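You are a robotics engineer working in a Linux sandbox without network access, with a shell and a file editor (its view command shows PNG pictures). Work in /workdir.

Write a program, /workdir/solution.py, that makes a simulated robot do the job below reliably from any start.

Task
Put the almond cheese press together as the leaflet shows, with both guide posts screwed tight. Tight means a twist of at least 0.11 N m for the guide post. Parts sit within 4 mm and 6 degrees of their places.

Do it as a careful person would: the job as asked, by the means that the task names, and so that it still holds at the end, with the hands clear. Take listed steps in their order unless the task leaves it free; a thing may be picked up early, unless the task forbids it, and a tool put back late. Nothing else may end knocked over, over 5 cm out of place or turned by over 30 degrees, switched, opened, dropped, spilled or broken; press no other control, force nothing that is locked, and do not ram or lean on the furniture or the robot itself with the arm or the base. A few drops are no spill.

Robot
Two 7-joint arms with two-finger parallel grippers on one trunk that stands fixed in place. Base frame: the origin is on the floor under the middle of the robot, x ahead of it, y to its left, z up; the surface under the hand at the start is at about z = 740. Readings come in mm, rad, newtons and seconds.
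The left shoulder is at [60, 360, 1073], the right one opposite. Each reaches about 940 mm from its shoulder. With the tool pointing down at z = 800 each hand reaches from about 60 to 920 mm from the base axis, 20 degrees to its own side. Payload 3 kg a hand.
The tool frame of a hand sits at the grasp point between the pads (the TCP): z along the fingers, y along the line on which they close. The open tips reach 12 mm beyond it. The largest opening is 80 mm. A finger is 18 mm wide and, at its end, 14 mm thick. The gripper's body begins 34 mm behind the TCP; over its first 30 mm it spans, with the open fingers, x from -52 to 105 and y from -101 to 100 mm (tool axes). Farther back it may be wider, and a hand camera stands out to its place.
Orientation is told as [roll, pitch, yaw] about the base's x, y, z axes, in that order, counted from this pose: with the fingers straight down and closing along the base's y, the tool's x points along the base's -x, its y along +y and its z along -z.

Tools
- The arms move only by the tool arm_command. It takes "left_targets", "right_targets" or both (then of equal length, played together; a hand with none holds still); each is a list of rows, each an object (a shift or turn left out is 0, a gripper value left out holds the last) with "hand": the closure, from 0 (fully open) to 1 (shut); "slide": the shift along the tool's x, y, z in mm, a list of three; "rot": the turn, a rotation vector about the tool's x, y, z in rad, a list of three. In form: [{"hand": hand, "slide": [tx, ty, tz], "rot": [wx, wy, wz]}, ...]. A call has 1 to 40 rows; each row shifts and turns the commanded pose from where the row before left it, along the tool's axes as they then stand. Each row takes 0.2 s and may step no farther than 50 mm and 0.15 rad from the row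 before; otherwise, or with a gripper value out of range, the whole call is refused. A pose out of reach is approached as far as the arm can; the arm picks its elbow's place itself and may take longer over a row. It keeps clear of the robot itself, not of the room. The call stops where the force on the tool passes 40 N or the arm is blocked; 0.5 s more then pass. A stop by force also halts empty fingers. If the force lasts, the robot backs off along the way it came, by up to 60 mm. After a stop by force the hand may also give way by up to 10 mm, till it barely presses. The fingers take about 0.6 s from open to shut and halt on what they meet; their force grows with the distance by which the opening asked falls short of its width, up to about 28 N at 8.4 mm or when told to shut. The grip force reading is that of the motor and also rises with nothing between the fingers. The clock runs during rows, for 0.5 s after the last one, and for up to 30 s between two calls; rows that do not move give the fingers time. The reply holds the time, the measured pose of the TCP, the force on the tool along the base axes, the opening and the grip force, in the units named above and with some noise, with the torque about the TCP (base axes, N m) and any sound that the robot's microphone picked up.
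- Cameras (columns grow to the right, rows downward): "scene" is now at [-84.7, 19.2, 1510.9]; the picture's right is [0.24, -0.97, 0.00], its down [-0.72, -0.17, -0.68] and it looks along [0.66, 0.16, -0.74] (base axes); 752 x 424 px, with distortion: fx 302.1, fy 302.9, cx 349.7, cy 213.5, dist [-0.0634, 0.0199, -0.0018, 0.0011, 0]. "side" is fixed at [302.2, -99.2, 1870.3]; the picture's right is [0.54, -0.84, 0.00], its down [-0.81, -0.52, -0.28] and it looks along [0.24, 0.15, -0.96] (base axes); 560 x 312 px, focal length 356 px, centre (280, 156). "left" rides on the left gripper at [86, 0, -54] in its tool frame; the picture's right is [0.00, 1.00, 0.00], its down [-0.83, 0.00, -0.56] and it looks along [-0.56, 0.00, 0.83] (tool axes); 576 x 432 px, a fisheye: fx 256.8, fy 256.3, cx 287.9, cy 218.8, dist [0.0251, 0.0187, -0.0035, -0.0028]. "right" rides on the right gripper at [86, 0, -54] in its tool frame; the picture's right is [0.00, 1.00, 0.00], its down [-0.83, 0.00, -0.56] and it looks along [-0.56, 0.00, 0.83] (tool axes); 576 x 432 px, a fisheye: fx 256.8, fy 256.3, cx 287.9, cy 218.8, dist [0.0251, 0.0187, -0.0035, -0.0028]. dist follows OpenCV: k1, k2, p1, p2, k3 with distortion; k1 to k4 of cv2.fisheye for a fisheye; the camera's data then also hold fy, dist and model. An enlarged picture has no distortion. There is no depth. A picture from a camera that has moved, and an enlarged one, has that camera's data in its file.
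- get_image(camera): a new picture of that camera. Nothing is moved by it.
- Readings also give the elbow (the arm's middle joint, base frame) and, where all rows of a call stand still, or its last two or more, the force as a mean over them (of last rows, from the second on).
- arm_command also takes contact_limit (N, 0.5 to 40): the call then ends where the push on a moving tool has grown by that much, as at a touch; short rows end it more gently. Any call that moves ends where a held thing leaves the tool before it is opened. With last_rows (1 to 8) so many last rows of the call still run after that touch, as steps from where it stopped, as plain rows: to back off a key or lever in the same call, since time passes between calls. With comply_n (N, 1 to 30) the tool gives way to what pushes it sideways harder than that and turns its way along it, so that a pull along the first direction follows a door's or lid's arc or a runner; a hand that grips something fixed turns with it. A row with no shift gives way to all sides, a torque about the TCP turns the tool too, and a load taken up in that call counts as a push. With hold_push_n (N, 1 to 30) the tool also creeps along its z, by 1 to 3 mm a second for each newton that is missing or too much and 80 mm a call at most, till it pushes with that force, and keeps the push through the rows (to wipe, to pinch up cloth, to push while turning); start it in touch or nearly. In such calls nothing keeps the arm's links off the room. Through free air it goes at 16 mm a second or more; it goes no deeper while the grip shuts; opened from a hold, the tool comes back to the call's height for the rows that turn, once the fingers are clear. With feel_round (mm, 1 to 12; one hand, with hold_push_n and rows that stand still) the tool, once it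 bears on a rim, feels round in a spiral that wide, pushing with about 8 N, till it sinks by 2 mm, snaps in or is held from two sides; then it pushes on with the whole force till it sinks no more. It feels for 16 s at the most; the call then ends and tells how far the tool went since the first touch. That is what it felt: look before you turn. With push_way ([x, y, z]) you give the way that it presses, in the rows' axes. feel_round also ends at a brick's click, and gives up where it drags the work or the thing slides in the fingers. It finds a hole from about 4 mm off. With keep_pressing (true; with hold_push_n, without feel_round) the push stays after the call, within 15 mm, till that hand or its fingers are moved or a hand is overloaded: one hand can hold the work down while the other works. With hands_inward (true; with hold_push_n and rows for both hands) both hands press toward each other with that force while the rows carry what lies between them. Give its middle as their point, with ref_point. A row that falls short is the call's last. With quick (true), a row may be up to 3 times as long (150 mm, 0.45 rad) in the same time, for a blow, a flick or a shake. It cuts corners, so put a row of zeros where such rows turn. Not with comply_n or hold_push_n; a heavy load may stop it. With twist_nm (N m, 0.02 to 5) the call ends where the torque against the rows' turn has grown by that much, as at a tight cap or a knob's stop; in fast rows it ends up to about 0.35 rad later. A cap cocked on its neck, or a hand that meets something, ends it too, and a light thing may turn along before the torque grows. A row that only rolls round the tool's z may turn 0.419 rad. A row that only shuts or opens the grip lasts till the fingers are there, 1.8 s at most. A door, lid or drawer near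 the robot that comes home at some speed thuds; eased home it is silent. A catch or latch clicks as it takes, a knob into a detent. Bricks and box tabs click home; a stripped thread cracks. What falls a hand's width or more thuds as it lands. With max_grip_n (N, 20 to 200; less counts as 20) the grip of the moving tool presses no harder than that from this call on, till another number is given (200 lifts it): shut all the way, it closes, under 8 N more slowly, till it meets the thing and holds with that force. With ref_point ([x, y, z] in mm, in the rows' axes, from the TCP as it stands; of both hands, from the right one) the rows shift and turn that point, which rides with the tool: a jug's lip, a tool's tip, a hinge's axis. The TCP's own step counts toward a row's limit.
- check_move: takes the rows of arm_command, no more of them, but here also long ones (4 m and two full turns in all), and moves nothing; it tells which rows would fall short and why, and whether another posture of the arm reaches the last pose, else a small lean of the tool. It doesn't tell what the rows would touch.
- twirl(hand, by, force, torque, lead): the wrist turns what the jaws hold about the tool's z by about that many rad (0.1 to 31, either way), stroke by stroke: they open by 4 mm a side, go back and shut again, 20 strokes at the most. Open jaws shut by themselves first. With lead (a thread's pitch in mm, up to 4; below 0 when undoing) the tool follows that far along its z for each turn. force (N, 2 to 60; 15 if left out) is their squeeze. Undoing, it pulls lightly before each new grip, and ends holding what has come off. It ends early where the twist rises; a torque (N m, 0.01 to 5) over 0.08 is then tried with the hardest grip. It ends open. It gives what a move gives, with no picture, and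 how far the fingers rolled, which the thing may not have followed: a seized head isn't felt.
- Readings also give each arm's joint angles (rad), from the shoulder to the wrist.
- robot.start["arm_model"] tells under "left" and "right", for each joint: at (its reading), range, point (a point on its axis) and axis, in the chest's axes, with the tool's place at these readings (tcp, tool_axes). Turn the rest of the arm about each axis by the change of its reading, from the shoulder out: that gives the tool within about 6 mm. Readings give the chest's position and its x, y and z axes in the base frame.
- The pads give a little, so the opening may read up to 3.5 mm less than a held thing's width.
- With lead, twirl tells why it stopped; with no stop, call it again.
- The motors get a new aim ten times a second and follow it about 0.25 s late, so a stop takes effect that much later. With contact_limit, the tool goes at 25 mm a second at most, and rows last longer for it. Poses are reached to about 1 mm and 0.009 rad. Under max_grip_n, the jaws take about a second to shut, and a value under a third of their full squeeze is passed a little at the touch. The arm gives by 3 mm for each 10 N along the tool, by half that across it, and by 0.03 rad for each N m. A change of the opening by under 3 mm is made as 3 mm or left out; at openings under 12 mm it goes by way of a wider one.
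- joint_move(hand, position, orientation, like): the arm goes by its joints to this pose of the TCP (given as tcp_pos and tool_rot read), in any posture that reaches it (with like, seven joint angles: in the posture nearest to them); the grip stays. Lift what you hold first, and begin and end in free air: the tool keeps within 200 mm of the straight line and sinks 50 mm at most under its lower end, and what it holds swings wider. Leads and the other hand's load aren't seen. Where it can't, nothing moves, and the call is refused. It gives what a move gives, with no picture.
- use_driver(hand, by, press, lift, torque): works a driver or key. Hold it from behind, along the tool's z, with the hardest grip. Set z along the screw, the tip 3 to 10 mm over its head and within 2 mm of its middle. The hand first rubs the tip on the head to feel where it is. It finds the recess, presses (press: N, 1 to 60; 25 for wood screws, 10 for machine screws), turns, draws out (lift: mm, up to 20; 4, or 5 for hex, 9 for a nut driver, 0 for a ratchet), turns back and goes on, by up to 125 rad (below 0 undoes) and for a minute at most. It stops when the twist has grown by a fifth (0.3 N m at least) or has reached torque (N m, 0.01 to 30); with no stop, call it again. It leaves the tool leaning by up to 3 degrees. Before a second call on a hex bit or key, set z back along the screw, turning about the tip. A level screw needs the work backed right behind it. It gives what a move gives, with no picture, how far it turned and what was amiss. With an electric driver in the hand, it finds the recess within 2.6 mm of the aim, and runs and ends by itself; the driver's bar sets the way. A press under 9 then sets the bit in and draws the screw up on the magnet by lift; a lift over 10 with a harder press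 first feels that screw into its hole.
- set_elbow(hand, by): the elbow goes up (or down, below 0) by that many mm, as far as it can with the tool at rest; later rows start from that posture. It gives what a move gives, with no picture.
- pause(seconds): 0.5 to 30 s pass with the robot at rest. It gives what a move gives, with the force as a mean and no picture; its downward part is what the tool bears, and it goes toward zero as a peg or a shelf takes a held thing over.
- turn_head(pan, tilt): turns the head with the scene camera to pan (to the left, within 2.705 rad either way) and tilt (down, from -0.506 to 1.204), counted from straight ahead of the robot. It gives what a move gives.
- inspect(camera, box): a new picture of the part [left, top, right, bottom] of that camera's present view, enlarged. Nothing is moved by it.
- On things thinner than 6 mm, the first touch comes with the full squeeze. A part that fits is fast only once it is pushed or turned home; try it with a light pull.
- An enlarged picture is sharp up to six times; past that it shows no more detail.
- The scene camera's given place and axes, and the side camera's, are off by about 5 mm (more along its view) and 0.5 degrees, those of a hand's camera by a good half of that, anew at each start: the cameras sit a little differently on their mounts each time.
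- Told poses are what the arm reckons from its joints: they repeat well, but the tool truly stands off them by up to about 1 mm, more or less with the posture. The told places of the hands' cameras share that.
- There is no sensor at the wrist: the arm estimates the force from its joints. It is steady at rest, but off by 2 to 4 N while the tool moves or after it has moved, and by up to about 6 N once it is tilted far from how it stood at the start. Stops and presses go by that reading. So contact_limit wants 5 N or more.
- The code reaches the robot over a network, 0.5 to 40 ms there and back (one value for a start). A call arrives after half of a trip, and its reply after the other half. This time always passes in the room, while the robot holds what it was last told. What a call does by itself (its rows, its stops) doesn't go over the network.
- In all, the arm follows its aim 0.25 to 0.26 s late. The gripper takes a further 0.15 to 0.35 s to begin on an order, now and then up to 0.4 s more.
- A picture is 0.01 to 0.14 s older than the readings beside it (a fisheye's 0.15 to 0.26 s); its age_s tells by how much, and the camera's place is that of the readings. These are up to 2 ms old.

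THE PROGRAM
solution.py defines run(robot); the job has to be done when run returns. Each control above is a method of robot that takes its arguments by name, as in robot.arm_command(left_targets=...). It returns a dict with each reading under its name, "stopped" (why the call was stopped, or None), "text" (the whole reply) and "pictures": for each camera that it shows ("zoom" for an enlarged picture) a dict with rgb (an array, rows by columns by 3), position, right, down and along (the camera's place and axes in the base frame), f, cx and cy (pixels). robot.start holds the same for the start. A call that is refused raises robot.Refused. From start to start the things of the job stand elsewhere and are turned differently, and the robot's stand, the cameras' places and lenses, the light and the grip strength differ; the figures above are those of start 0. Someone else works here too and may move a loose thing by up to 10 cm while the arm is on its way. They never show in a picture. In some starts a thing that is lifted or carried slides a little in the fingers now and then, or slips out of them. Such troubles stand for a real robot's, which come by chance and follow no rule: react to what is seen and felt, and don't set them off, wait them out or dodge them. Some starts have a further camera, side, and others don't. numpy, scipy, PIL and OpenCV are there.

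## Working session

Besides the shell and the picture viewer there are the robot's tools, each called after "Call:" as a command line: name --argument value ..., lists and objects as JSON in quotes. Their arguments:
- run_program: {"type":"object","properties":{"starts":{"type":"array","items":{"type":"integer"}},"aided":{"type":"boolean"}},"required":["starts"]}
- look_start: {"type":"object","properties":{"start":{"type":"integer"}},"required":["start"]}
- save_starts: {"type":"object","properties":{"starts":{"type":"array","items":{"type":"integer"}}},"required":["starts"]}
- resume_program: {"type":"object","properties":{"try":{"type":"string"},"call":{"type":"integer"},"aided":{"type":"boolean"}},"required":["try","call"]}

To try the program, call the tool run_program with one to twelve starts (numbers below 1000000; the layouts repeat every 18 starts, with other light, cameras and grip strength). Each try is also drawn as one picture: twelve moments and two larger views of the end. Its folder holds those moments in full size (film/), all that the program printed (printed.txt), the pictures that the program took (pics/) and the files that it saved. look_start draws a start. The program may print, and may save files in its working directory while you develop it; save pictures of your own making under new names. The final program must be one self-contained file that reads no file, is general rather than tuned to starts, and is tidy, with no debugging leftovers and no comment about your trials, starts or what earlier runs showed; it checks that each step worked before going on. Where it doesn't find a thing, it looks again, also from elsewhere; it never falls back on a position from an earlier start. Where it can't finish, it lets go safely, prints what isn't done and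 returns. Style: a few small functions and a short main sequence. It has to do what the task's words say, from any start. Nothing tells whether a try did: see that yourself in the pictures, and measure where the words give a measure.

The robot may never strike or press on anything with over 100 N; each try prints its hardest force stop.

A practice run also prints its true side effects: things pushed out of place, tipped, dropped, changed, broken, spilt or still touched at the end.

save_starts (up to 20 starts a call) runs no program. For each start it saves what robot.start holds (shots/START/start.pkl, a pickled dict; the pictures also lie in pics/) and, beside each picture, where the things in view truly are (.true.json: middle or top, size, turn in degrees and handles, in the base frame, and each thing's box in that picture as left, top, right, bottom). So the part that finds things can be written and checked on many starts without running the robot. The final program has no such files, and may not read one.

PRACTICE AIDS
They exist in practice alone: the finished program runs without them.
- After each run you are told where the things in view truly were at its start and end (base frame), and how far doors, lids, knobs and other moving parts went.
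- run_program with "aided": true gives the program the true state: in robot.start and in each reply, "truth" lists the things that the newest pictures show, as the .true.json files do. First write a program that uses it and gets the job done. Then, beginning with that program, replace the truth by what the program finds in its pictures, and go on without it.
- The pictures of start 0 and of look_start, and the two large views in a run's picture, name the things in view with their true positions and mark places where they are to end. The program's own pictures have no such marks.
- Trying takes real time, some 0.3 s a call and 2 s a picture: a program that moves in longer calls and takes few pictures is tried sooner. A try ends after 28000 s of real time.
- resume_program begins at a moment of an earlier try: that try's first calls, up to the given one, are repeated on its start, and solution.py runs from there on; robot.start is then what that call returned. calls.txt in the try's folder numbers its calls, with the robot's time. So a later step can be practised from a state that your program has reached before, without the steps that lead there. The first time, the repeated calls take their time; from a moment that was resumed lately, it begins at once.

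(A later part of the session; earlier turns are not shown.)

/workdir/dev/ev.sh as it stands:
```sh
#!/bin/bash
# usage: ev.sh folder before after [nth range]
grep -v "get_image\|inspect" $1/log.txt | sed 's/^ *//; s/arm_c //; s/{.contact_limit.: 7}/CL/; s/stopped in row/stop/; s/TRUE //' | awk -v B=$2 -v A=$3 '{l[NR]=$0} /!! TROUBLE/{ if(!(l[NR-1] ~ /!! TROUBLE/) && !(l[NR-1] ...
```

Call:
run_program --starts '[102,103,104,105,107,109,110,111,112,113,114,115]' --aided true

```text
start 102: the program ran to its end; ended at 1037 s after 535 calls; force stops 0; side effects: none; picture: runs/019_start102/film.png
truly, at the start (base frame, mm): press base middle [704.0, 109.0, 759.0], turned -88.0 degrees; drip tray middle [537.0, 383.0, 752.0], turned 65.0 degrees; cheese mould middle [598.0, -141.0, 767.0], turned -140.0 degrees; follower middle [515.0, 92.0, 777.0], turned -87.0 degrees; iron weight middle [729.0, -213.0, 755.0], turned -79.0 degrees; cheese mould middle [525.0, -284.0, 767.0], turned -32.0 degrees; follower middle [756.0, -120.0, 777.0], turned 141.0 degrees; iron weight middle [810.0, -320.0, 755.0], turned 124.0 degrees; pressing board middle [819.0, 117.0, 761.0], turned -91.0 degrees; tie bar middle [607.0, 50.0, 748.0], turned -90.0 degrees; guide post middle [754.0, 353.0, 838.0], turned -83.0 degrees; guide post middle [761.0, 289.0, 838.0], turned -83.0 degrees; peg block middle [758.0, 321.0, 754.0], turned -83.0 degrees; carrying knob middle [683.0, 530.0, 792.0], turned -90.0 degrees
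truly, at the end (base frame, mm): press base middle [702.0, 108.0, 759.0], turned -88.0 degrees; drip tray middle [702.0, 108.0, 778.0], turned 92.0 degrees; cheese mould middle [703.0, 70.0, 797.0], turned -93.0 degrees; follower middle [701.0, 146.0, 811.0], turned -71.0 degrees; iron weight middle [705.0, 60.0, 880.0], turned -62.0 degrees; cheese mould middle [700.0, 145.0, 797.0], turned 75.0 degrees; follower middle [703.0, 69.0, 811.0], turned 142.0 degrees; iron weight middle [701.0, 156.0, 880.0], turned 126.0 degrees; pressing board middle [703.0, 109.0, 870.0], turned -88.0 degrees; tie bar middle [701.0, 108.0, 924.0], turned -88.0 degrees; guide post middle [705.0, 9.0, 851.0], turned -116.0 degrees; guide post middle [699.0, 208.0, 851.0], turned -72.0 degrees; teal stick lid middle [600.0, 630.0, 804.0], turned 0.0 degrees; yellow stick lid middle [643.0, 630.0, 804.0], turned 0.0 degrees
The press is together.
real 1785 s cpu 64 s

start 103: the program ran to its end; ended at 1189 s after 691 calls; force stops 0; side effects: none; picture: runs/019_start103/film.png
truly, at the start (base frame, mm): press base middle [703.0, 150.0, 759.0], turned -90.0 degrees; drip tray middle [539.0, 352.0, 752.0], turned -167.0 degrees; cheese mould middle [564.0, -194.0, 767.0], turned 85.0 degrees; follower middle [781.0, -119.0, 777.0], turned 52.0 degrees; iron weight middle [684.0, -229.0, 755.0], turned 139.0 degrees; cheese mould middle [665.0, -63.0, 767.0], turned -129.0 degrees; follower middle [524.0, 12.0, 777.0], turned -120.0 degrees; iron weight middle [898.0, -173.0, 755.0], turned 117.0 degrees; pressing board middle [812.0, 122.0, 761.0], turned -85.0 degrees; tie bar middle [495.0, 169.0, 748.0], turned -52.0 degrees; guide post middle [803.0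, 385.0, 838.0], turned -94.0 degrees; guide post middle [799.0, 321.0, 838.0], turned -94.0 degrees; carrying knob middle [683.0, 580.0, 792.0], turned -90.0 degrees; teal stick lid middle [601.0, 680.0, 804.0], turned 0.0 degrees; yellow stick lid middle [643.0, 680.0, 804.0], turned 0.0 degrees; peg block middle [801.0, 353.0, 754.0], turned -94.0 degrees
truly, at the end (base frame, mm): press base middle [700.0, 148.0, 759.0], turned -91.0 degrees; drip tray middle [700.0, 148.0, 778.0], turned 89.0 degrees; cheese mould middle [700.0, 186.0, 797.0], turned 115.0 degrees; follower middle [855.0, -114.0, 777.0], turned 52.0 degrees; iron weight middle [684.0, -229.0, 755.0], turned 139.0 degrees; cheese mould middle [698.0, 110.0, 797.0], turned -101.0 degrees; follower middle [701.0, 186.0, 811.0], turned -105.0 degrees; iron weight middle [898.0, -173.0, 755.0], turned 117.0 degrees; pressing board middle [351.0, 50.0, 761.0], turned -90.0 degrees; tie bar middle [495.0, 169.0, 748.0], turned -52.0 degrees; guide post middle [698.0, 48.0, 851.0], turned -118.0 degrees; guide post middle [701.0, 248.0, 851.0], turned -90.0 degrees; teal stick lid middle [601.0, 680.0, 804.0], turned 0.0 degrees; yellow stick lid middle [643.0, 680.0, 804.0], turned 0.0 degrees
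Setback: the right hand fell short.
Setback: the follower is not where it was.
Setback: the right hand fell short.
Setback: the right hand fell short.
Setback: the right hand fell short.
Setback: the right hand fell short.
Setback: the right hand fell short.
Setback: the right hand fell short.
Stopped: the setbacks did not end. Not done: follower, board, weight, weight, bar.
real 2009 s cpu 94 s

start 104: the program ran to its end; ended at 921 s after 525 calls; force stops 0; side effects: none; picture: runs/019_start104/film.png
truly, at the start (base frame, mm): press base middle [703.0, 168.0, 759.0], turned -91.0 degrees; drip tray middle [570.0, 399.0, 752.0], turned 101.0 degrees; cheese mould middle [532.0, 11.0, 767.0], turned -30.0 degrees; follower middle [432.0, -2.0, 777.0], turned 106.0 degrees; iron weight middle [785.0, -162.0, 755.0], turned 98.0 degrees; cheese mould middle [662.0, -95.0, 767.0], turned -62.0 degrees; follower middle [600.0, -237.0, 777.0], turned 14.0 degrees; iron weight middle [911.0, -208.0, 755.0], turned -125.0 degrees; pressing board middle [826.0, 91.0, 761.0], turned -95.0 degrees; tie bar middle [499.0, 201.0, 748.0], turned -31.0 degrees; guide post middle [798.0, 442.0, 838.0], turned -65.0 degrees; guide post middle [826.0, 384.0, 838.0], turned -65.0 degrees; peg block middle [812.0, 413.0, 754.0], turned -65.0 degrees; carrying knob middle [683.0, 580.0, 792.0], turned -90.0 degrees
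truly, at the end (base frame, mm): press base middle [700.0, 166.0, 759.0], turned -93.0 degrees; drip tray middle [700.0, 166.0, 778.0], turned 87.0 degrees; cheese mould middle [698.0, 128.0, 797.0], turned -33.0 degrees; follower middle [702.0, 204.0, 811.0], turned 132.0 degrees; iron weight middle [700.0, 119.0, 880.0], turned 124.0 degrees; cheese mould middle [702.0, 204.0, 797.0], turned -51.0 degrees; follower middle [698.0, 128.0, 811.0], turned 29.0 degrees; iron weight middle [704.0, 215.0, 880.0], turned 112.0 degrees; pressing board middle [701.0, 167.0, 870.0], turned -93.0 degrees; tie bar middle [701.0, 167.0, 924.0], turned -93.0 degrees; guide post middle [695.0, 67.0, 851.0], turned -107.0 degrees; guide post middle [705.0, 266.0, 851.0], turned -61.0 degrees; teal stick lid middle [600.0, 680.0, 804.0], turned 0.0 degrees; yellow stick lid middle [643.0, 680.0, 804.0], turned 0.0 degrees
The press is together.
real 1644 s cpu 69 s

start 105: the program ran to its end; ended at 1054 s after 559 calls; force stops 0; side effects: none; picture: runs/019_start105/film.png
truly, at the start (base frame, mm): press base middle [699.0, 162.0, 759.0], turned -94.0 degrees; drip tray middle [562.0, 421.0, 752.0], turned 38.0 degrees; cheese mould middle [708.0, -77.0, 767.0], turned -151.0 degrees; follower middle [546.0, -117.0, 777.0], turned 74.0 degrees; iron weight middle [824.0, -214.0, 755.0], turned 42.0 degrees; cheese mould middle [579.0, -13.0, 767.0], turned -9.0 degrees; follower middle [650.0, -258.0, 777.0], turned -67.0 degrees; iron weight middle [816.0, -77.0, 755.0], turned -43.0 degrees; pressing board middle [810.0, 119.0, 761.0], turned -91.0 degrees; tie bar middle [487.0, 153.0, 748.0], turned -107.0 degrees; guide post middle [783.0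, 421.0, 838.0], turned -97.0 degrees; guide post middle [776.0, 358.0, 838.0], turned -97.0 degrees; peg block middle [779.0, 389.0, 754.0], turned -97.0 degrees; carrying knob middle [683.0, 580.0, 792.0], turned -90.0 degrees
truly, at the end (base frame, mm): press base middle [698.0, 162.0, 759.0], turned -95.0 degrees; drip tray middle [699.0, 162.0, 778.0], turned -95.0 degrees; cheese mould middle [702.0, 200.0, 797.0], turned -36.0 degrees; follower middle [702.0, 200.0, 811.0], turned 102.0 degrees; iron weight middle [702.0, 211.0, 880.0], turned 53.0 degrees; cheese mould middle [696.0, 123.0, 797.0], turned 30.0 degrees; follower middle [696.0, 123.0, 811.0], turned 18.0 degrees; iron weight middle [695.0, 116.0, 880.0], turned -18.0 degrees; pressing board middle [699.0, 163.0, 870.0], turned -95.0 degrees; tie bar middle [698.0, 162.0, 924.0], turned -95.0 degrees; guide post middle [689.0, 63.0, 851.0], turned -125.0 degrees; guide post middle [708.0, 262.0, 851.0], turned -78.0 degrees; teal stick lid middle [600.0, 680.0, 804.0], turned 0.0 degrees; yellow stick lid middle [643.0, 680.0, 804.0], turned 0.0 degrees
Setback: the follower is not where it was.
The press is together.
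real 1823 s cpu 86 s

start 107: the program ran to its end; ended at 1029 s after 598 calls; force stops 0; side effects: none; picture: runs/019_start107/film.png
truly, at the start (base frame, mm): press base middle [658.0, 163.0, 759.0], turned -92.0 degrees; drip tray middle [459.0, 384.0, 752.0], turned -122.0 degrees; cheese mould middle [702.0, -114.0, 767.0], turned -178.0 degrees; follower middle [665.0, -31.0, 777.0], turned 145.0 degrees; iron weight middle [640.0, -219.0, 755.0], turned 101.0 degrees; cheese mould middle [510.0, -27.0, 767.0], turned -25.0 degrees; follower middle [524.0, -154.0, 777.0], turned 4.0 degrees; iron weight middle [821.0, -127.0, 755.0], turned -38.0 degrees; pressing board middle [773.0, 150.0, 761.0], turned -90.0 degrees; tie bar middle [422.0, 161.0, 748.0], turned 31.0 degrees; guide post middle [638.0, 457.0, 838.0], turned -82.0 degrees; guide post middle [648.0, 393.0, 838.0], turned -82.0 degrees; peg block middle [643.0, 425.0, 754.0], turned -82.0 degrees; carrying knob middle [633.0, 580.0, 792.0], turned -90.0 degrees; cheese press leaflet middle [923.0, 182.0, 873.0], turned -87.0 degrees; yellow stick lid middle [593.0, 680.0, 804.0], turned 0.0 degrees
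truly, at the end (base frame, mm): press base middle [656.0, 163.0, 759.0], turned -93.0 degrees; drip tray middle [655.0, 162.0, 778.0], turned -93.0 degrees; cheese mould middle [656.0, 199.0, 797.0], turned -105.0 degrees; follower middle [656.0, 199.0, 811.0], turned 136.0 degrees; iron weight middle [659.0, 210.0, 880.0], turned -139.0 degrees; cheese mould middle [654.0, 124.0, 797.0], turned 6.0 degrees; follower middle [653.0, 124.0, 811.0], turned -15.0 degrees; iron weight middle [654.0, 116.0, 880.0], turned 19.0 degrees; pressing board middle [656.0, 163.0, 870.0], turned -93.0 degrees; tie bar middle [656.0, 163.0, 924.0], turned 87.0 degrees; guide post middle [651.0, 63.0, 851.0], turned -120.0 degrees; guide post middle [660.0, 263.0, 851.0], turned -77.0 degrees; teal stick lid middle [551.0, 680.0, 804.0], turned 0.0 degrees; yellow stick lid middle [593.0, 680.0, 804.0], turned 0.0 degrees; pink stick lid middle [636.0, 680.0, 804.0], turned 0.0 degrees; carrying knob middle [633.0, 580.0, 792.0], turned -90.0 degrees
Setback: the left hand was stopped: stopped in row 4 (left hand): the held thing left the tool; the commanded pose is now the measured one.
Setback: the follower did not come up.
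The press is together.
real 1761 s cpu 98 s

start 109: the program ran to its end; ended at 1100 s after 581 calls; force stops 0; side effects: none; picture: runs/019_start109/film.png
truly, at the start (base frame, mm): press base middle [654.0, 126.0, 759.0], turned -85.0 degrees; drip tray middle [449.0, 379.0, 752.0], turned 0.0 degrees; cheese mould middle [438.0, -95.0, 767.0], turned 32.0 degrees; follower middle [926.0, -193.0, 777.0], turned -93.0 degrees; iron weight middle [490.0, 7.0, 755.0], turned 155.0 degrees; cheese mould middle [606.0, -78.0, 767.0], turned -162.0 degrees; follower middle [701.0, -225.0, 777.0], turned 148.0 degrees; iron weight middle [719.0, -67.0, 755.0], turned 102.0 degrees; pressing board middle [774.0, 147.0, 761.0], turned -90.0 degrees; tie bar middle [479.0, 175.0, 748.0], turned -59.0 degrees; guide post middle [685.0, 429.0, 838.0], turned -80.0 degrees; guide post middle [696.0, 366.0, 838.0], turned -80.0 degrees; peg block middle [690.0, 397.0, 754.0], turned -80.0 degrees; cheese press leaflet middle [920.0, 140.0, 873.0], turned -89.0 degrees; carrying knob middle [633.0, 580.0, 792.0], turned -90.0 degrees
truly, at the end (base frame, mm): press base middle [652.0, 125.0, 759.0], turned -85.0 degrees; drip tray middle [653.0, 126.0, 778.0], turned -85.0 degrees; cheese mould middle [650.0, 163.0, 797.0], turned 66.0 degrees; follower middle [656.0, 89.0, 811.0], turned -12.0 degrees; iron weight middle [648.0, 174.0, 880.0], turned 160.0 degrees; cheese mould middle [656.0, 88.0, 797.0], turned -172.0 degrees; follower middle [649.0, 164.0, 811.0], turned 138.0 degrees; iron weight middle [657.0, 79.0, 880.0], turned 122.0 degrees; pressing board middle [652.0, 127.0, 870.0], turned -85.0 degrees; tie bar middle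 [652.0, 126.0, 924.0], turned -85.0 degrees; guide post middle [662.0, 26.0, 851.0], turned -111.0 degrees; guide post middle [643.0, 225.0, 851.0], turned -84.0 degrees; teal stick lid middle [550.0, 680.0, 804.0], turned 0.0 degrees; yellow stick lid middle [593.0, 680.0, 804.0], turned 0.0 degrees; pink stick lid middle [636.0, 680.0, 804.0], turned 0.0 degrees; carrying knob middle [633.0, 580.0, 792.0], turned -90.0 degrees
Setback: the fingers did not close on the follower.
The press is together.
real 2011 s cpu 87 s

start 110: the program ran to its end; ended at 1033 s after 539 calls; force stops 0; side effects: none; picture: runs/019_start110/film.png
truly, at the start (base frame, mm): press base middle [696.0, 92.0, 759.0], turned -87.0 degrees; drip tray middle [613.0, 336.0, 752.0], turned 91.0 degrees; cheese mould middle [545.0, 104.0, 767.0], turned -144.0 degrees; follower middle [552.0, -264.0, 777.0], turned 117.0 degrees; iron weight middle [830.0, -104.0, 755.0], turned -99.0 degrees; cheese mould middle [722.0, -126.0, 767.0], turned -141.0 degrees; follower middle [606.0, -141.0, 777.0], turned -95.0 degrees; iron weight middle [763.0, -220.0, 755.0], turned -128.0 degrees; pressing board middle [831.0, 122.0, 761.0], turned -92.0 degrees; tie bar middle [475.0, -74.0, 748.0], turned 112.0 degrees; guide post middle [755.0, 355.0, 838.0], turned -58.0 degrees; guide post middle [789.0, 301.0, 838.0], turned -58.0 degrees; peg block middle [772.0, 328.0, 754.0], turned -58.0 degrees; cheese press leaflet middle [977.0, 109.0, 873.0], turned -89.0 degrees; carrying knob middle [683.0, 530.0, 792.0], turned -90.0 degrees
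truly, at the end (base frame, mm): press base middle [693.0, 92.0, 759.0], turned -88.0 degrees; drip tray middle [693.0, 92.0, 778.0], turned 91.0 degrees; cheese mould middle [694.0, 54.0, 797.0], turned -173.0 degrees; follower middle [694.0, 53.0, 811.0], turned 118.0 degrees; iron weight middle [695.0, 44.0, 880.0], turned -38.0 degrees; cheese mould middle [693.0, 130.0, 797.0], turned -155.0 degrees; follower middle [694.0, 130.0, 811.0], turned -64.0 degrees; iron weight middle [692.0, 141.0, 880.0], turned -143.0 degrees; pressing board middle [693.0, 92.0, 870.0], turned 92.0 degrees; tie bar middle [693.0, 93.0, 924.0], turned 91.0 degrees; guide post middle [696.0, -8.0, 851.0], turned -87.0 degrees; guide post middle [690.0, 192.0, 851.0], turned -72.0 degrees; teal stick lid middle [600.0, 630.0, 804.0], turned 0.0 degrees; yellow stick lid middle [643.0, 630.0, 804.0], turned 0.0 degrees
Setback: the board is not where it was.
The press is together.
real 1874 s cpu 83 s

start 111: the program ran to its end; ended at 961 s after 536 calls; force stops 0; side effects: none; picture: runs/019_start111/film.png
truly, at the start (base frame, mm): press base middle [663.0, 56.0, 759.0], turned -87.0 degrees; drip tray middle [569.0, 300.0, 752.0], turned -10.0 degrees; cheese mould middle [437.0, -119.0, 767.0], turned -42.0 degrees; follower middle [460.0, 73.0, 777.0], turned -166.0 degrees; iron weight middle [554.0, -298.0, 755.0], turned -86.0 degrees; cheese mould middle [592.0, -163.0, 767.0], turned 83.0 degrees; follower middle [885.0, -249.0, 777.0], turned 155.0 degrees; iron weight middle [738.0, -182.0, 755.0], turned -160.0 degrees; pressing board middle [774.0, 55.0, 761.0], turned -87.0 degrees; tie bar middle [544.0, 18.0, 748.0], turned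 90.0 degrees; guide post middle [750.0, 328.0, 838.0], turned -81.0 degrees; guide post middle [761.0, 265.0, 838.0], turned -81.0 degrees; peg block middle [755.0, 297.0, 754.0], turned -81.0 degrees; carrying knob middle [633.0, 480.0, 792.0], turned -90.0 degrees; cheese press leaflet middle [929.0, 71.0, 873.0], turned -89.0 degrees; pink stick lid middle [636.0, 580.0, 804.0], turned 0.0 degrees
truly, at the end (base frame, mm): press base middle [662.0, 58.0, 759.0], turned -87.0 degrees; drip tray middle [662.0, 58.0, 778.0], turned -87.0 degrees; cheese mould middle [660.0, 95.0, 797.0], turned -8.0 degrees; follower middle [660.0, 95.0, 811.0], turned -148.0 degrees; iron weight middle [665.0, 9.0, 880.0], turned -38.0 degrees; cheese mould middle [664.0, 20.0, 797.0], turned 56.0 degrees; follower middle [664.0, 20.0, 811.0], turned 99.0 degrees; iron weight middle [659.0, 106.0, 880.0], turned 83.0 degrees; pressing board middle [662.0, 58.0, 870.0], turned 94.0 degrees; tie bar middle [662.0, 58.0, 924.0], turned 94.0 degrees; guide post middle [668.0, -42.0, 851.0], turned -98.0 degrees; guide post middle [656.0, 158.0, 851.0], turned -86.0 degrees; teal stick lid middle [551.0, 580.0, 804.0], turned 0.0 degrees; yellow stick lid middle [593.0, 580.0, 804.0], turned 0.0 degrees; pink stick lid middle [636.0, 580.0, 804.0], turned 0.0 degrees
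The press is together.
real 1662 s cpu 65 s

start 112: the program ran to its end; ended at 1222 s after 760 calls; force stops 0; side effects: none; picture: runs/019_start112/film.png
truly, at the start (base frame, mm): press base middle [666.0, 174.0, 759.0], turned -95.0 degrees; drip tray middle [474.0, 454.0, 752.0], turned -64.0 degrees; cheese mould middle [619.0, -160.0, 767.0], turned -107.0 degrees; follower middle [766.0, -209.0, 777.0], turned 34.0 degrees; iron weight middle [438.0, 6.0, 755.0], turned -90.0 degrees; cheese mould middle [617.0, -9.0, 767.0], turned 100.0 degrees; follower middle [520.0, -24.0, 777.0], turned -44.0 degrees; iron weight middle [764.0, -60.0, 755.0], turned 62.0 degrees; pressing board middle [773.0, 150.0, 761.0], turned -90.0 degrees; tie bar middle [446.0, 147.0, 748.0], turned -17.0 degrees; guide post middle [696.0, 452.0, 838.0], turned -91.0 degrees; guide post middle [695.0, 388.0, 838.0], turned -91.0 degrees; peg block middle [696.0, 420.0, 754.0], turned -91.0 degrees; carrying knob middle [633.0, 580.0, 792.0], turned -90.0 degrees
truly, at the end (base frame, mm): press base middle [664.0, 172.0, 759.0], turned -96.0 degrees; drip tray middle [664.0, 173.0, 778.0], turned -95.0 degrees; cheese mould middle [667.0, 212.0, 797.0], turned -98.0 degrees; follower middle [767.0, -209.0, 777.0], turned 28.0 degrees; iron weight middle [438.0, 6.0, 755.0], turned -90.0 degrees; cheese mould middle [661.0, 135.0, 797.0], turned -161.0 degrees; follower middle [666.0, 212.0, 811.0], turned -12.0 degrees; iron weight middle [764.0, -60.0, 755.0], turned 62.0 degrees; pressing board middle [350.0, -200.0, 761.0], turned 90.0 degrees; tie bar middle [446.0, 147.0, 748.0], turned -17.0 degrees; guide post middle [654.0,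 73.0, 851.0], turned -122.0 degrees; guide post middle [674.0, 272.0, 851.0], turned -80.0 degrees; teal stick lid middle [551.0, 680.0, 804.0], turned 0.0 degrees; yellow stick lid middle [593.0, 680.0, 804.0], turned 0.0 degrees; pink stick lid middle [636.0, 680.0, 804.0], turned 0.0 degrees; carrying knob middle [633.0, 580.0, 792.0], turned -90.0 degrees
Setback: the left hand was stopped: stopped in row 2 (left hand): the held thing left the tool; the commanded pose is now the measured one.
Setback: the fingers did not close on the mould.
Setback: the right hand fell short.
Setback: the right hand fell short.
Setback: the right hand fell short.
Setback: the right hand fell short.
Setback: the right hand fell short.
Setback: the right hand fell short.
Setback: the right hand fell short.
Setback: the right hand fell short.
Stopped: the setbacks did not end. Not done: follower, board, weight, weight, bar.
real 2108 s cpu 120 s

start 113: the program ran to its end; ended at 1252 s after 754 calls; force stops 0; side effects: none; picture: runs/019_start113/film.png
truly, at the start (base frame, mm): press base middle [649.0, 36.0, 759.0], turned -88.0 degrees; drip tray middle [563.0, 334.0, 752.0], turned 104.0 degrees; cheese mould middle [419.0, -1.0, 767.0], turned -36.0 degrees; follower middle [425.0, -87.0, 777.0], turned -2.0 degrees; iron weight middle [618.0, -145.0, 755.0], turned 50.0 degrees; cheese mould middle [494.0, -197.0, 767.0], turned -31.0 degrees; follower middle [647.0, -358.0, 777.0], turned -137.0 degrees; iron weight middle [773.0, -248.0, 755.0], turned -49.0 degrees; pressing board middle [766.0, -16.0, 761.0], turned -89.0 degrees; tie bar middle [527.0, 46.0, 748.0], turned -93.0 degrees; guide post middle [765.0, 323.0, 838.0], turned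 -103.0 degrees; guide post middle [750.0, 261.0, 838.0], turned -103.0 degrees; peg block middle [758.0, 292.0, 754.0], turned -103.0 degrees; carrying knob middle [633.0, 480.0, 792.0], turned -90.0 degrees; teal stick lid middle [551.0, 580.0, 804.0], turned 0.0 degrees; yellow stick lid middle [593.0, 580.0, 804.0], turned 0.0 degrees
truly, at the end (base frame, mm): press base middle [645.0, 34.0, 759.0], turned -88.0 degrees; drip tray middle [645.0, 33.0, 778.0], turned 92.0 degrees; cheese mould middle [647.0, -4.0, 797.0], turned -80.0 degrees; follower middle [643.0, 70.0, 811.0], turned 29.0 degrees; iron weight middle [645.0, 81.0, 880.0], turned 37.0 degrees; cheese mould middle [643.0, 71.0, 797.0], turned -47.0 degrees; follower middle [646.0, -5.0, 811.0], turned -127.0 degrees; iron weight middle [647.0, -14.0, 880.0], turned -17.0 degrees; pressing board middle [646.0, 34.0, 870.0], turned -88.0 degrees; tie bar middle [645.0, 34.0, 924.0], turned -88.0 degrees; guide post middle [648.0, -66.0, 851.0], turned -145.0 degrees; guide post middle [642.0, 134.0, 851.0], turned -103.0 degrees; teal stick lid middle [551.0, 580.0, 804.0], turned 0.0 degrees; yellow stick lid middle [593.0, 580.0, 804.0], turned 0.0 degrees; pink stick lid middle [636.0, 580.0, 804.0], turned 0.0 degrees
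Setback: the fingers did not close on the mould.
Setback: the right hand was stopped: stopped in row 6 (right hand): the held thing left the tool; the commanded pose is now the measured one.
Setback: the left hand was stopped: stopped in row 4 (left hand): the held thing left the tool; the commanded pose is now the measured one.
The press is together.
real 2310 s cpu 181 s

start 114: the program ran to its end; ended at 936 s after 535 calls; force stops 0; side effects: none; picture: runs/019_start114/film.png
truly, at the start (base frame, mm): press base middle [716.0, 55.0, 759.0], turned -89.0 degrees; drip tray middle [480.0, 116.0, 752.0], turned 91.0 degrees; cheese mould middle [679.0, -167.0, 767.0], turned -158.0 degrees; follower middle [899.0, -308.0, 777.0], turned 0.0 degrees; iron weight middle [801.0, -187.0, 755.0], turned -118.0 degrees; cheese mould middle [475.0, -114.0, 767.0], turned -1.0 degrees; follower middle [674.0, -348.0, 777.0], turned 6.0 degrees; iron weight middle [778.0, -314.0, 755.0], turned 120.0 degrees; pressing board middle [823.0, 50.0, 761.0], turned -90.0 degrees; tie bar middle [576.0, 73.0, 748.0], turned -97.0 degrees; guide post middle [743.0, 311.0, 838.0], turned -71.0 degrees; guide post middle [763.0, 251.0, 838.0], turned -71.0 degrees; peg block middle [753.0, 281.0, 754.0], turned -71.0 degrees; carrying knob middle [683.0, 480.0, 792.0], turned -90.0 degrees; cheese press leaflet middle [972.0, 62.0, 873.0], turned -93.0 degrees
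truly, at the end (base frame, mm): press base middle [714.0, 56.0, 759.0], turned -88.0 degrees; drip tray middle [714.0, 56.0, 778.0], turned 92.0 degrees; cheese mould middle [713.0, 95.0, 797.0], turned -171.0 degrees; follower middle [713.0, 95.0, 811.0], turned 32.0 degrees; iron weight middle [717.0, 8.0, 880.0], turned -86.0 degrees; cheese mould middle [715.0, 18.0, 797.0], turned -14.0 degrees; follower middle [715.0, 18.0, 811.0], turned 23.0 degrees; iron weight middle [713.0, 104.0, 880.0], turned 122.0 degrees; pressing board middle [714.0, 56.0, 870.0], turned -88.0 degrees; tie bar middle [715.0, 56.0, 924.0], turned -88.0 degrees; guide post middle [718.0, -44.0, 851.0], turned -85.0 degrees; guide post middle [711.0, 156.0, 851.0], turned -71.0 degrees; teal stick lid middle [600.0, 580.0, 804.0], turned 0.0 degrees; yellow stick lid middle [643.0, 580.0, 804.0], turned 0.0 degrees
The press is together.
real 1761 s cpu 61 s

start 115: the program ran to its end; ended at 1239 s after 750 calls; force stops 0; side effects: none; picture: runs/019_start115/film.png
truly, at the start (base frame, mm): press base middle [766.0, 173.0, 759.0], turned -90.0 degrees; drip tray middle [567.0, 250.0, 752.0], turned -9.0 degrees; cheese mould middle [767.0, -30.0, 767.0], turned -98.0 degrees; follower middle [910.0, -116.0, 777.0], turned -2.0 degrees; iron weight middle [806.0, -198.0, 755.0], turned -34.0 degrees; cheese mould middle [693.0, -121.0, 767.0], turned -21.0 degrees; follower middle [498.0, -196.0, 777.0], turned 104.0 degrees; iron weight middle [707.0, -233.0, 755.0], turned -1.0 degrees; pressing board middle [875.0, 187.0, 761.0], turned -91.0 degrees; tie bar middle [572.0, 42.0, 748.0], turned 70.0 degrees; guide post middle [785.0, 429.0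, 838.0], turned -101.0 degrees; guide post middle [772.0, 366.0, 838.0], turned -101.0 degrees; peg block middle [779.0, 397.0, 754.0], turned -101.0 degrees
truly, at the end (base frame, mm): press base middle [739.0, 167.0, 759.0], turned -75.0 degrees; drip tray middle [739.0, 166.0, 778.0], turned -75.0 degrees; cheese mould middle [748.0, 130.0, 797.0], turned -69.0 degrees; follower middle [729.0, 204.0, 811.0], turned 132.0 degrees; iron weight middle [751.0, 120.0, 880.0], turned 161.0 degrees; cheese mould middle [729.0, 204.0, 797.0], turned 144.0 degrees; follower middle [748.0, 130.0, 811.0], turned 163.0 degrees; iron weight middle [727.0, 213.0, 880.0], turned 33.0 degrees; pressing board middle [739.0, 167.0, 870.0], turned 105.0 degrees; tie bar middle [739.0, 167.0, 924.0], turned 105.0 degrees; guide post middle [764.0, 70.0, 851.0], turned -100.0 degrees; guide post middle [713.0, 263.0, 851.0], turned -60.0 degrees; teal stick lid middle [651.0, 680.0, 804.0], turned 0.0 degrees
Setback: the post is not seen in its place.
Setback: the fingers did not close on the tray.
Setback: the right hand was stopped: stopped in row 6 (right hand): the held thing left the tool; the commanded pose is now the measured one.
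Setback: the left hand was stopped: stopped in row 6 (left hand): the held thing left the tool; the commanded pose is now the measured one.
The press is together.
real 2163 s cpu 145 s
```

```bash
cd /workdir; dev/ev.sh runs/019_start103 14 0 1 1 | cut -c1-250;  dev/ev.sh runs/019_start103 14 0 3 3| cut -c1-250; dev/ev.sh runs/019_start112 16 0 3 3| cut -c1-250; dev/ev.sh runs/019_start115 14 0 1 1 | cut -c1-250
```

```text
----- 1
> check_hold right
fit96 follower(781.0 -118.8 770.1 | 1.836 -0.002 -0.001) d [-0.22 0.27 -0.06 | -0.0006 0.0001 0.0001] q 0.92 like 0.57 [781.0, -119.0] z[770.0, 845.0] yaw 52.0 tilt 0 err [0.04 0.2 ]
fit97 follower(781.1 -118.8 770.1 | 1.836 -0.002 -0.002) d [-0.23 0.21 -0.07 | -0.0021 0.0005 0.0003] q 0.92 like 0.57 [781.0, -119.0] z[770.0, 845.0] yaw 52.0 tilt 0 err [0.09 0.2 ]
hold follower [0.61 0.31 0.43 | -0.0006 0.0001 -0.0000] [781.0, -119.0] z[770.0, 845.0] yaw 52.0 tilt 0 err [0.04 0.2 ]
> insert  right (698.8 110.2 774.0 | 2.344 0.000 0.000)
#344 t754 r 3  [781.3, -118.9, 930.0] [0.002, 0.147, 1.836] F [0.2, -0.6, -0.6] w 22.8 q [0.2 0.9 0.2] 
#345 t755 r 6  [805.1, -58.2, 929.6] [-0.003, 0.152, 1.934] F [0.0, -0.4, 0.0] w 22.8 q [0.4 1.2 0.1] 
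TEXT right hand out of reach, approached as far as the arm can: row 3 (row 3: the arm is stretched; short by 32.0 mm and 0.052 rad)
#346 t756 r 4  [805.0, -57.1, 929.6] [-0.004, 0.152, 1.943] F [-0.3, 0.4, 0.2] w 22.8 q [0.4 1.2 0.1] 
TEXT right hand out of reach, approached as far as the arm can: row 1 (row 1: the arm is stretched; short by 32.0 mm and 0.052 rad)
#347 t756 r 4  [804.6, -56.3, 929.2] [-0.004, 0.152, 1.943] F [-0.5, -0.5, 0.8] w 22.8 q [0.4 1.2 0.1] 
TEXT right hand out of reach, approached as far as the arm can: row 1 (row 1: the arm is stretched; short by 31.0 mm and 0.052 rad)
#348 t757 r 4  [804.4, -55.2, 929.2] [-0.004, 0.152, 1.943] F [0.5, -1.6, 1.0] w 22.8 q [0.4 1.2 0.1] 
TEXT right hand out of reach, approached as far as the arm can: row 1 (row 1: the arm is stretched; short by 31.0 mm and 0.052 rad)
!! TROUBLE the right hand fell short
----- 3
> check_hold right
fit116 follower(856.8 -117.1 768.8 | -2.976 -0.002 0.006) d [-0.18 -0.06 0.74 | -0.0004 -0.0002 0.0001] q 0.81 like 0.44 [856.0, -117.0] z[770.0, 845.0] yaw 52.0 tilt 0 err [ 0.76 -0.12]
fit117 follower(857.0 -117.0 769.7 | -2.974 0.006 0.001) d [-1.28 -0.11 2.46 | -0.0056 -0.0222 0.0015] q 0.90 like 0.61 [856.0, -117.0] z[770.0, 845.0] yaw 52.0 tilt 0 err [ 1.02 -0.02]
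hold follower [-0.23 -0.03 0.61 | -0.0004 -0.0002 -0.0000] [856.0, -117.0] z[770.0, 845.0] yaw 52.0 tilt 0 err [ 0.76 -0.12]
> insert  right (698.9 110.2 774.0 | 2.344 0.000 0.000)
#430 t870 r 4  [857.1, -116.8, 943.6] [0.007, 0.296, -2.974] F [0.3, -0.5, -1.0] w 23.1 q [0.1 1.  0.3] 
#431 t871 r 6  [859.5, -48.4, 943.6] [0.003, 0.297, 3.124] F [-0.9, -2.1, -0.2] w 23.1 q [0.4 1.2 0.2] 
TEXT right hand out of reach, approached as far as the arm can: row 3 (row 3: the arm is stretched; short by 33.0 mm and 0.087 rad)
#432 t872 r 4  [858.5, -46.5, 943.7] [0.004, 0.297, 3.116] F [1.2, -0.9, 1.0] w 23.1 q [0.4 1.2 0.1] 
TEXT right hand out of reach, approached as far as the arm can: row 1 (row 1: the arm is stretched; short by 33.0 mm and 0.087 rad)
#433 t872 r 4  [858.0, -45.3, 943.1] [0.001, 0.3, 3.107] F [1.5, -0.5, 0.2] w 23.1 q [0.4 1.2 0.1] 
TEXT right hand out of reach, approached as far as the arm can: row 1 (row 1: the arm is stretched; short by 33.0 mm and 0.087 rad)
#434 t873 r 4  [857.8, -44.0, 943.3] [0.001, 0.298, 3.107] F [0.9, -0.1, 0.0] w 23.1 q [0.4 1.3 0.1] 
TEXT right hand out of reach, approached as far as the arm can: row 1 (row 1: the arm is stretched; short by 33.0 mm and 0.087 rad)
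!! TROUBLE the right hand fell short
----- 3
#426 t829 r 1  [766.7, -207.8, 809.6] [0.006, 0.0, 1.042] F [-0.9, 0.6, 1.6] w 23.0 q [0.2 0.9 0. ] 
#427 t830 r 4  [766.8, -207.9, 839.2] [0.006, 0.0, 1.042] F [-1.0, 1.2, 0.2] w 23.0 q [0.2 0.8 0. ] 
> check_hold right
fit112 follower(766.7 -207.6 769.9 | 1.042 -0.000 0.004) d [-0.21 -0.23 -0.16 | -0.0018 -0.0000 0.0000] q 0.68 like 0.53 [766.0, -208.0] z[770.0, 845.0] yaw 34.0 tilt 0 err [0.65 0.43]
fit113 follower(766.9 -207.7 769.9 | 1.042 -0.001 -0.003) d [-0.21 -0.51 -0.21 | -0.0090 -0.0008 0.0000] q 0.79 like 0.59 [766.0, -208.0] z[770.0, 845.0] yaw 34.0 tilt 0 err [0.9  0.28]
hold follower [-0.02 0.12 0.19 | -0.0090 -0.0008 0.0000] [766.0, -208.0] z[770.0, 845.0] yaw 34.0 tilt 0 err [0.9  0.28]
> insert  right (661.4 135.6 774.0 | 2.004 0.000 0.000)
#430 t834 r 4  [766.7, -208.0, 959.3] [0.007, 0.0, 1.042] F [-0.5, 0.1, 0.1] w 23.0 q [0.2 0.7 0. ] 
#431 t835 r 7  [806.2, -71.5, 960.4] [0.005, 0.0, 1.363] F [-0.2, 0.3, 0.7] w 23.0 q [0.3 1.2 0.1] 
TEXT right hand out of reach, approached as far as the arm can: row 5 (row 5: the arm is stretched; short by 23.0 mm and 0.052 rad)
#432 t836 r 3  [806.0, -70.4, 960.4] [0.005, 0.0, 1.363] F [-1.9, -1.2, 0.2] w 23.0 q [0.3 1.2 0.1] 
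TEXT right hand out of reach, approached as far as the arm can: row 1 (row 1: the arm is stretched; short by 29.0 mm and 0.07 rad)
#433 t837 r 3  [805.9, -69.1, 959.9] [0.003, 0.0, 1.372] F [-0.8, 1.7, 0.8] w 23.0 q [0.3 1.2 0.1] 
TEXT right hand out of reach, approached as far as the arm can: row 1 (row 1: the arm is stretched; short by 28.0 mm and 0.052 rad)
#434 t838 r 3  [805.2, -67.9, 959.3] [0.005, 0.0, 1.372] F [-0.7, 1.1, 1.0] w 23.0 q [0.4 1.2 0.1] 
TEXT right hand out of reach, approached as far as the arm can: row 1 (row 1: the arm is stretched; short by 29.0 mm and 0.052 rad)
!! TROUBLE the right hand fell short
----- 1
#158 t316 l 3  [767.0, 74.8, 925.4] [0.007, -0.003, -1.042] F [0.3, -1.1, 1.3] w 19.1 q [0.2 0.9 0.2] 
#159 t318 l 6 CL [766.6, 75.0, 921.5] [0.007, -0.001, -1.042] F [1.2, -0.8, 0.1] w 19.1 q [0.2 0.9 0.2] stop 5 (left hand): the force on the tool changed by as much as was asked; the c
= bring_down 7.525726216520525
TEXT the left tool went since the first touch: [0.2, -2.1, -0.9]
> check_hold left
fit51 post(767.8 72.2 770.4 | -1.045 -0.005 0.001) d [0.75 -0.42 0.15 | -0.0022 -0.0008 -0.0000] q 0.75 like 0.53 [767.0, 71.0] z[771.0, 940.0] yaw -117.0 tilt 0 err [0.76 1.16]
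fit52 post(765.8 75.1 770.6 | -1.045 0.023 -0.000) d [0.00 -0.61 0.35 | -0.0041 -0.0024 -0.0001] q 0.79 like 0.57 [767.0, 71.0] z[771.0, 940.0] yaw -117.0 tilt 0 err [-1.18  4.11]
hold post [0.54 0.15 0.17 | -0.0055 -0.0003 -0.0000] [767.0, 71.0] z[771.0, 940.0] yaw -117.0 tilt 0 err [0.76 1.16]
> release left
#163 t338 l 1  [766.7, 73.1, 913.2] [0.007, -0.005, -1.047] F [0.6, 0.1, 0.0] w 34.3 q [0.2 0.9 0.2] 
#164 t339 l 2  [766.1, 74.3, 969.0] [0.007, -0.005, -1.047] F [0.9, -1.1, -0.8] w 34.3 q [0.2 0.8 0.3] 
#165 t340 l 1  [767.5, 72.8, 973.3] [0.007, -0.005, -1.047] F [0.6, 0.0, 0.2] w 34.3 q [0.2 0.8 0.3] 
> check_seat  left post(767.8 72.2 770.4 | -1.045 -0.005 0.001) (766.9 75.3 771.0 | -1.040 0.000 0.000)
fit53 post(767.6 71.8 771.9 | -1.039 -0.008 0.000) d [0.37 0.31 0.91 | 0.0001 -0.0083 0.0002] q 0.77 like 0.60 [767.0, 71.0] z[771.0, 940.0] yaw -117.0 tilt 0 err [0.63 0.81]
!! TROUBLE the post is not seen in its place
```

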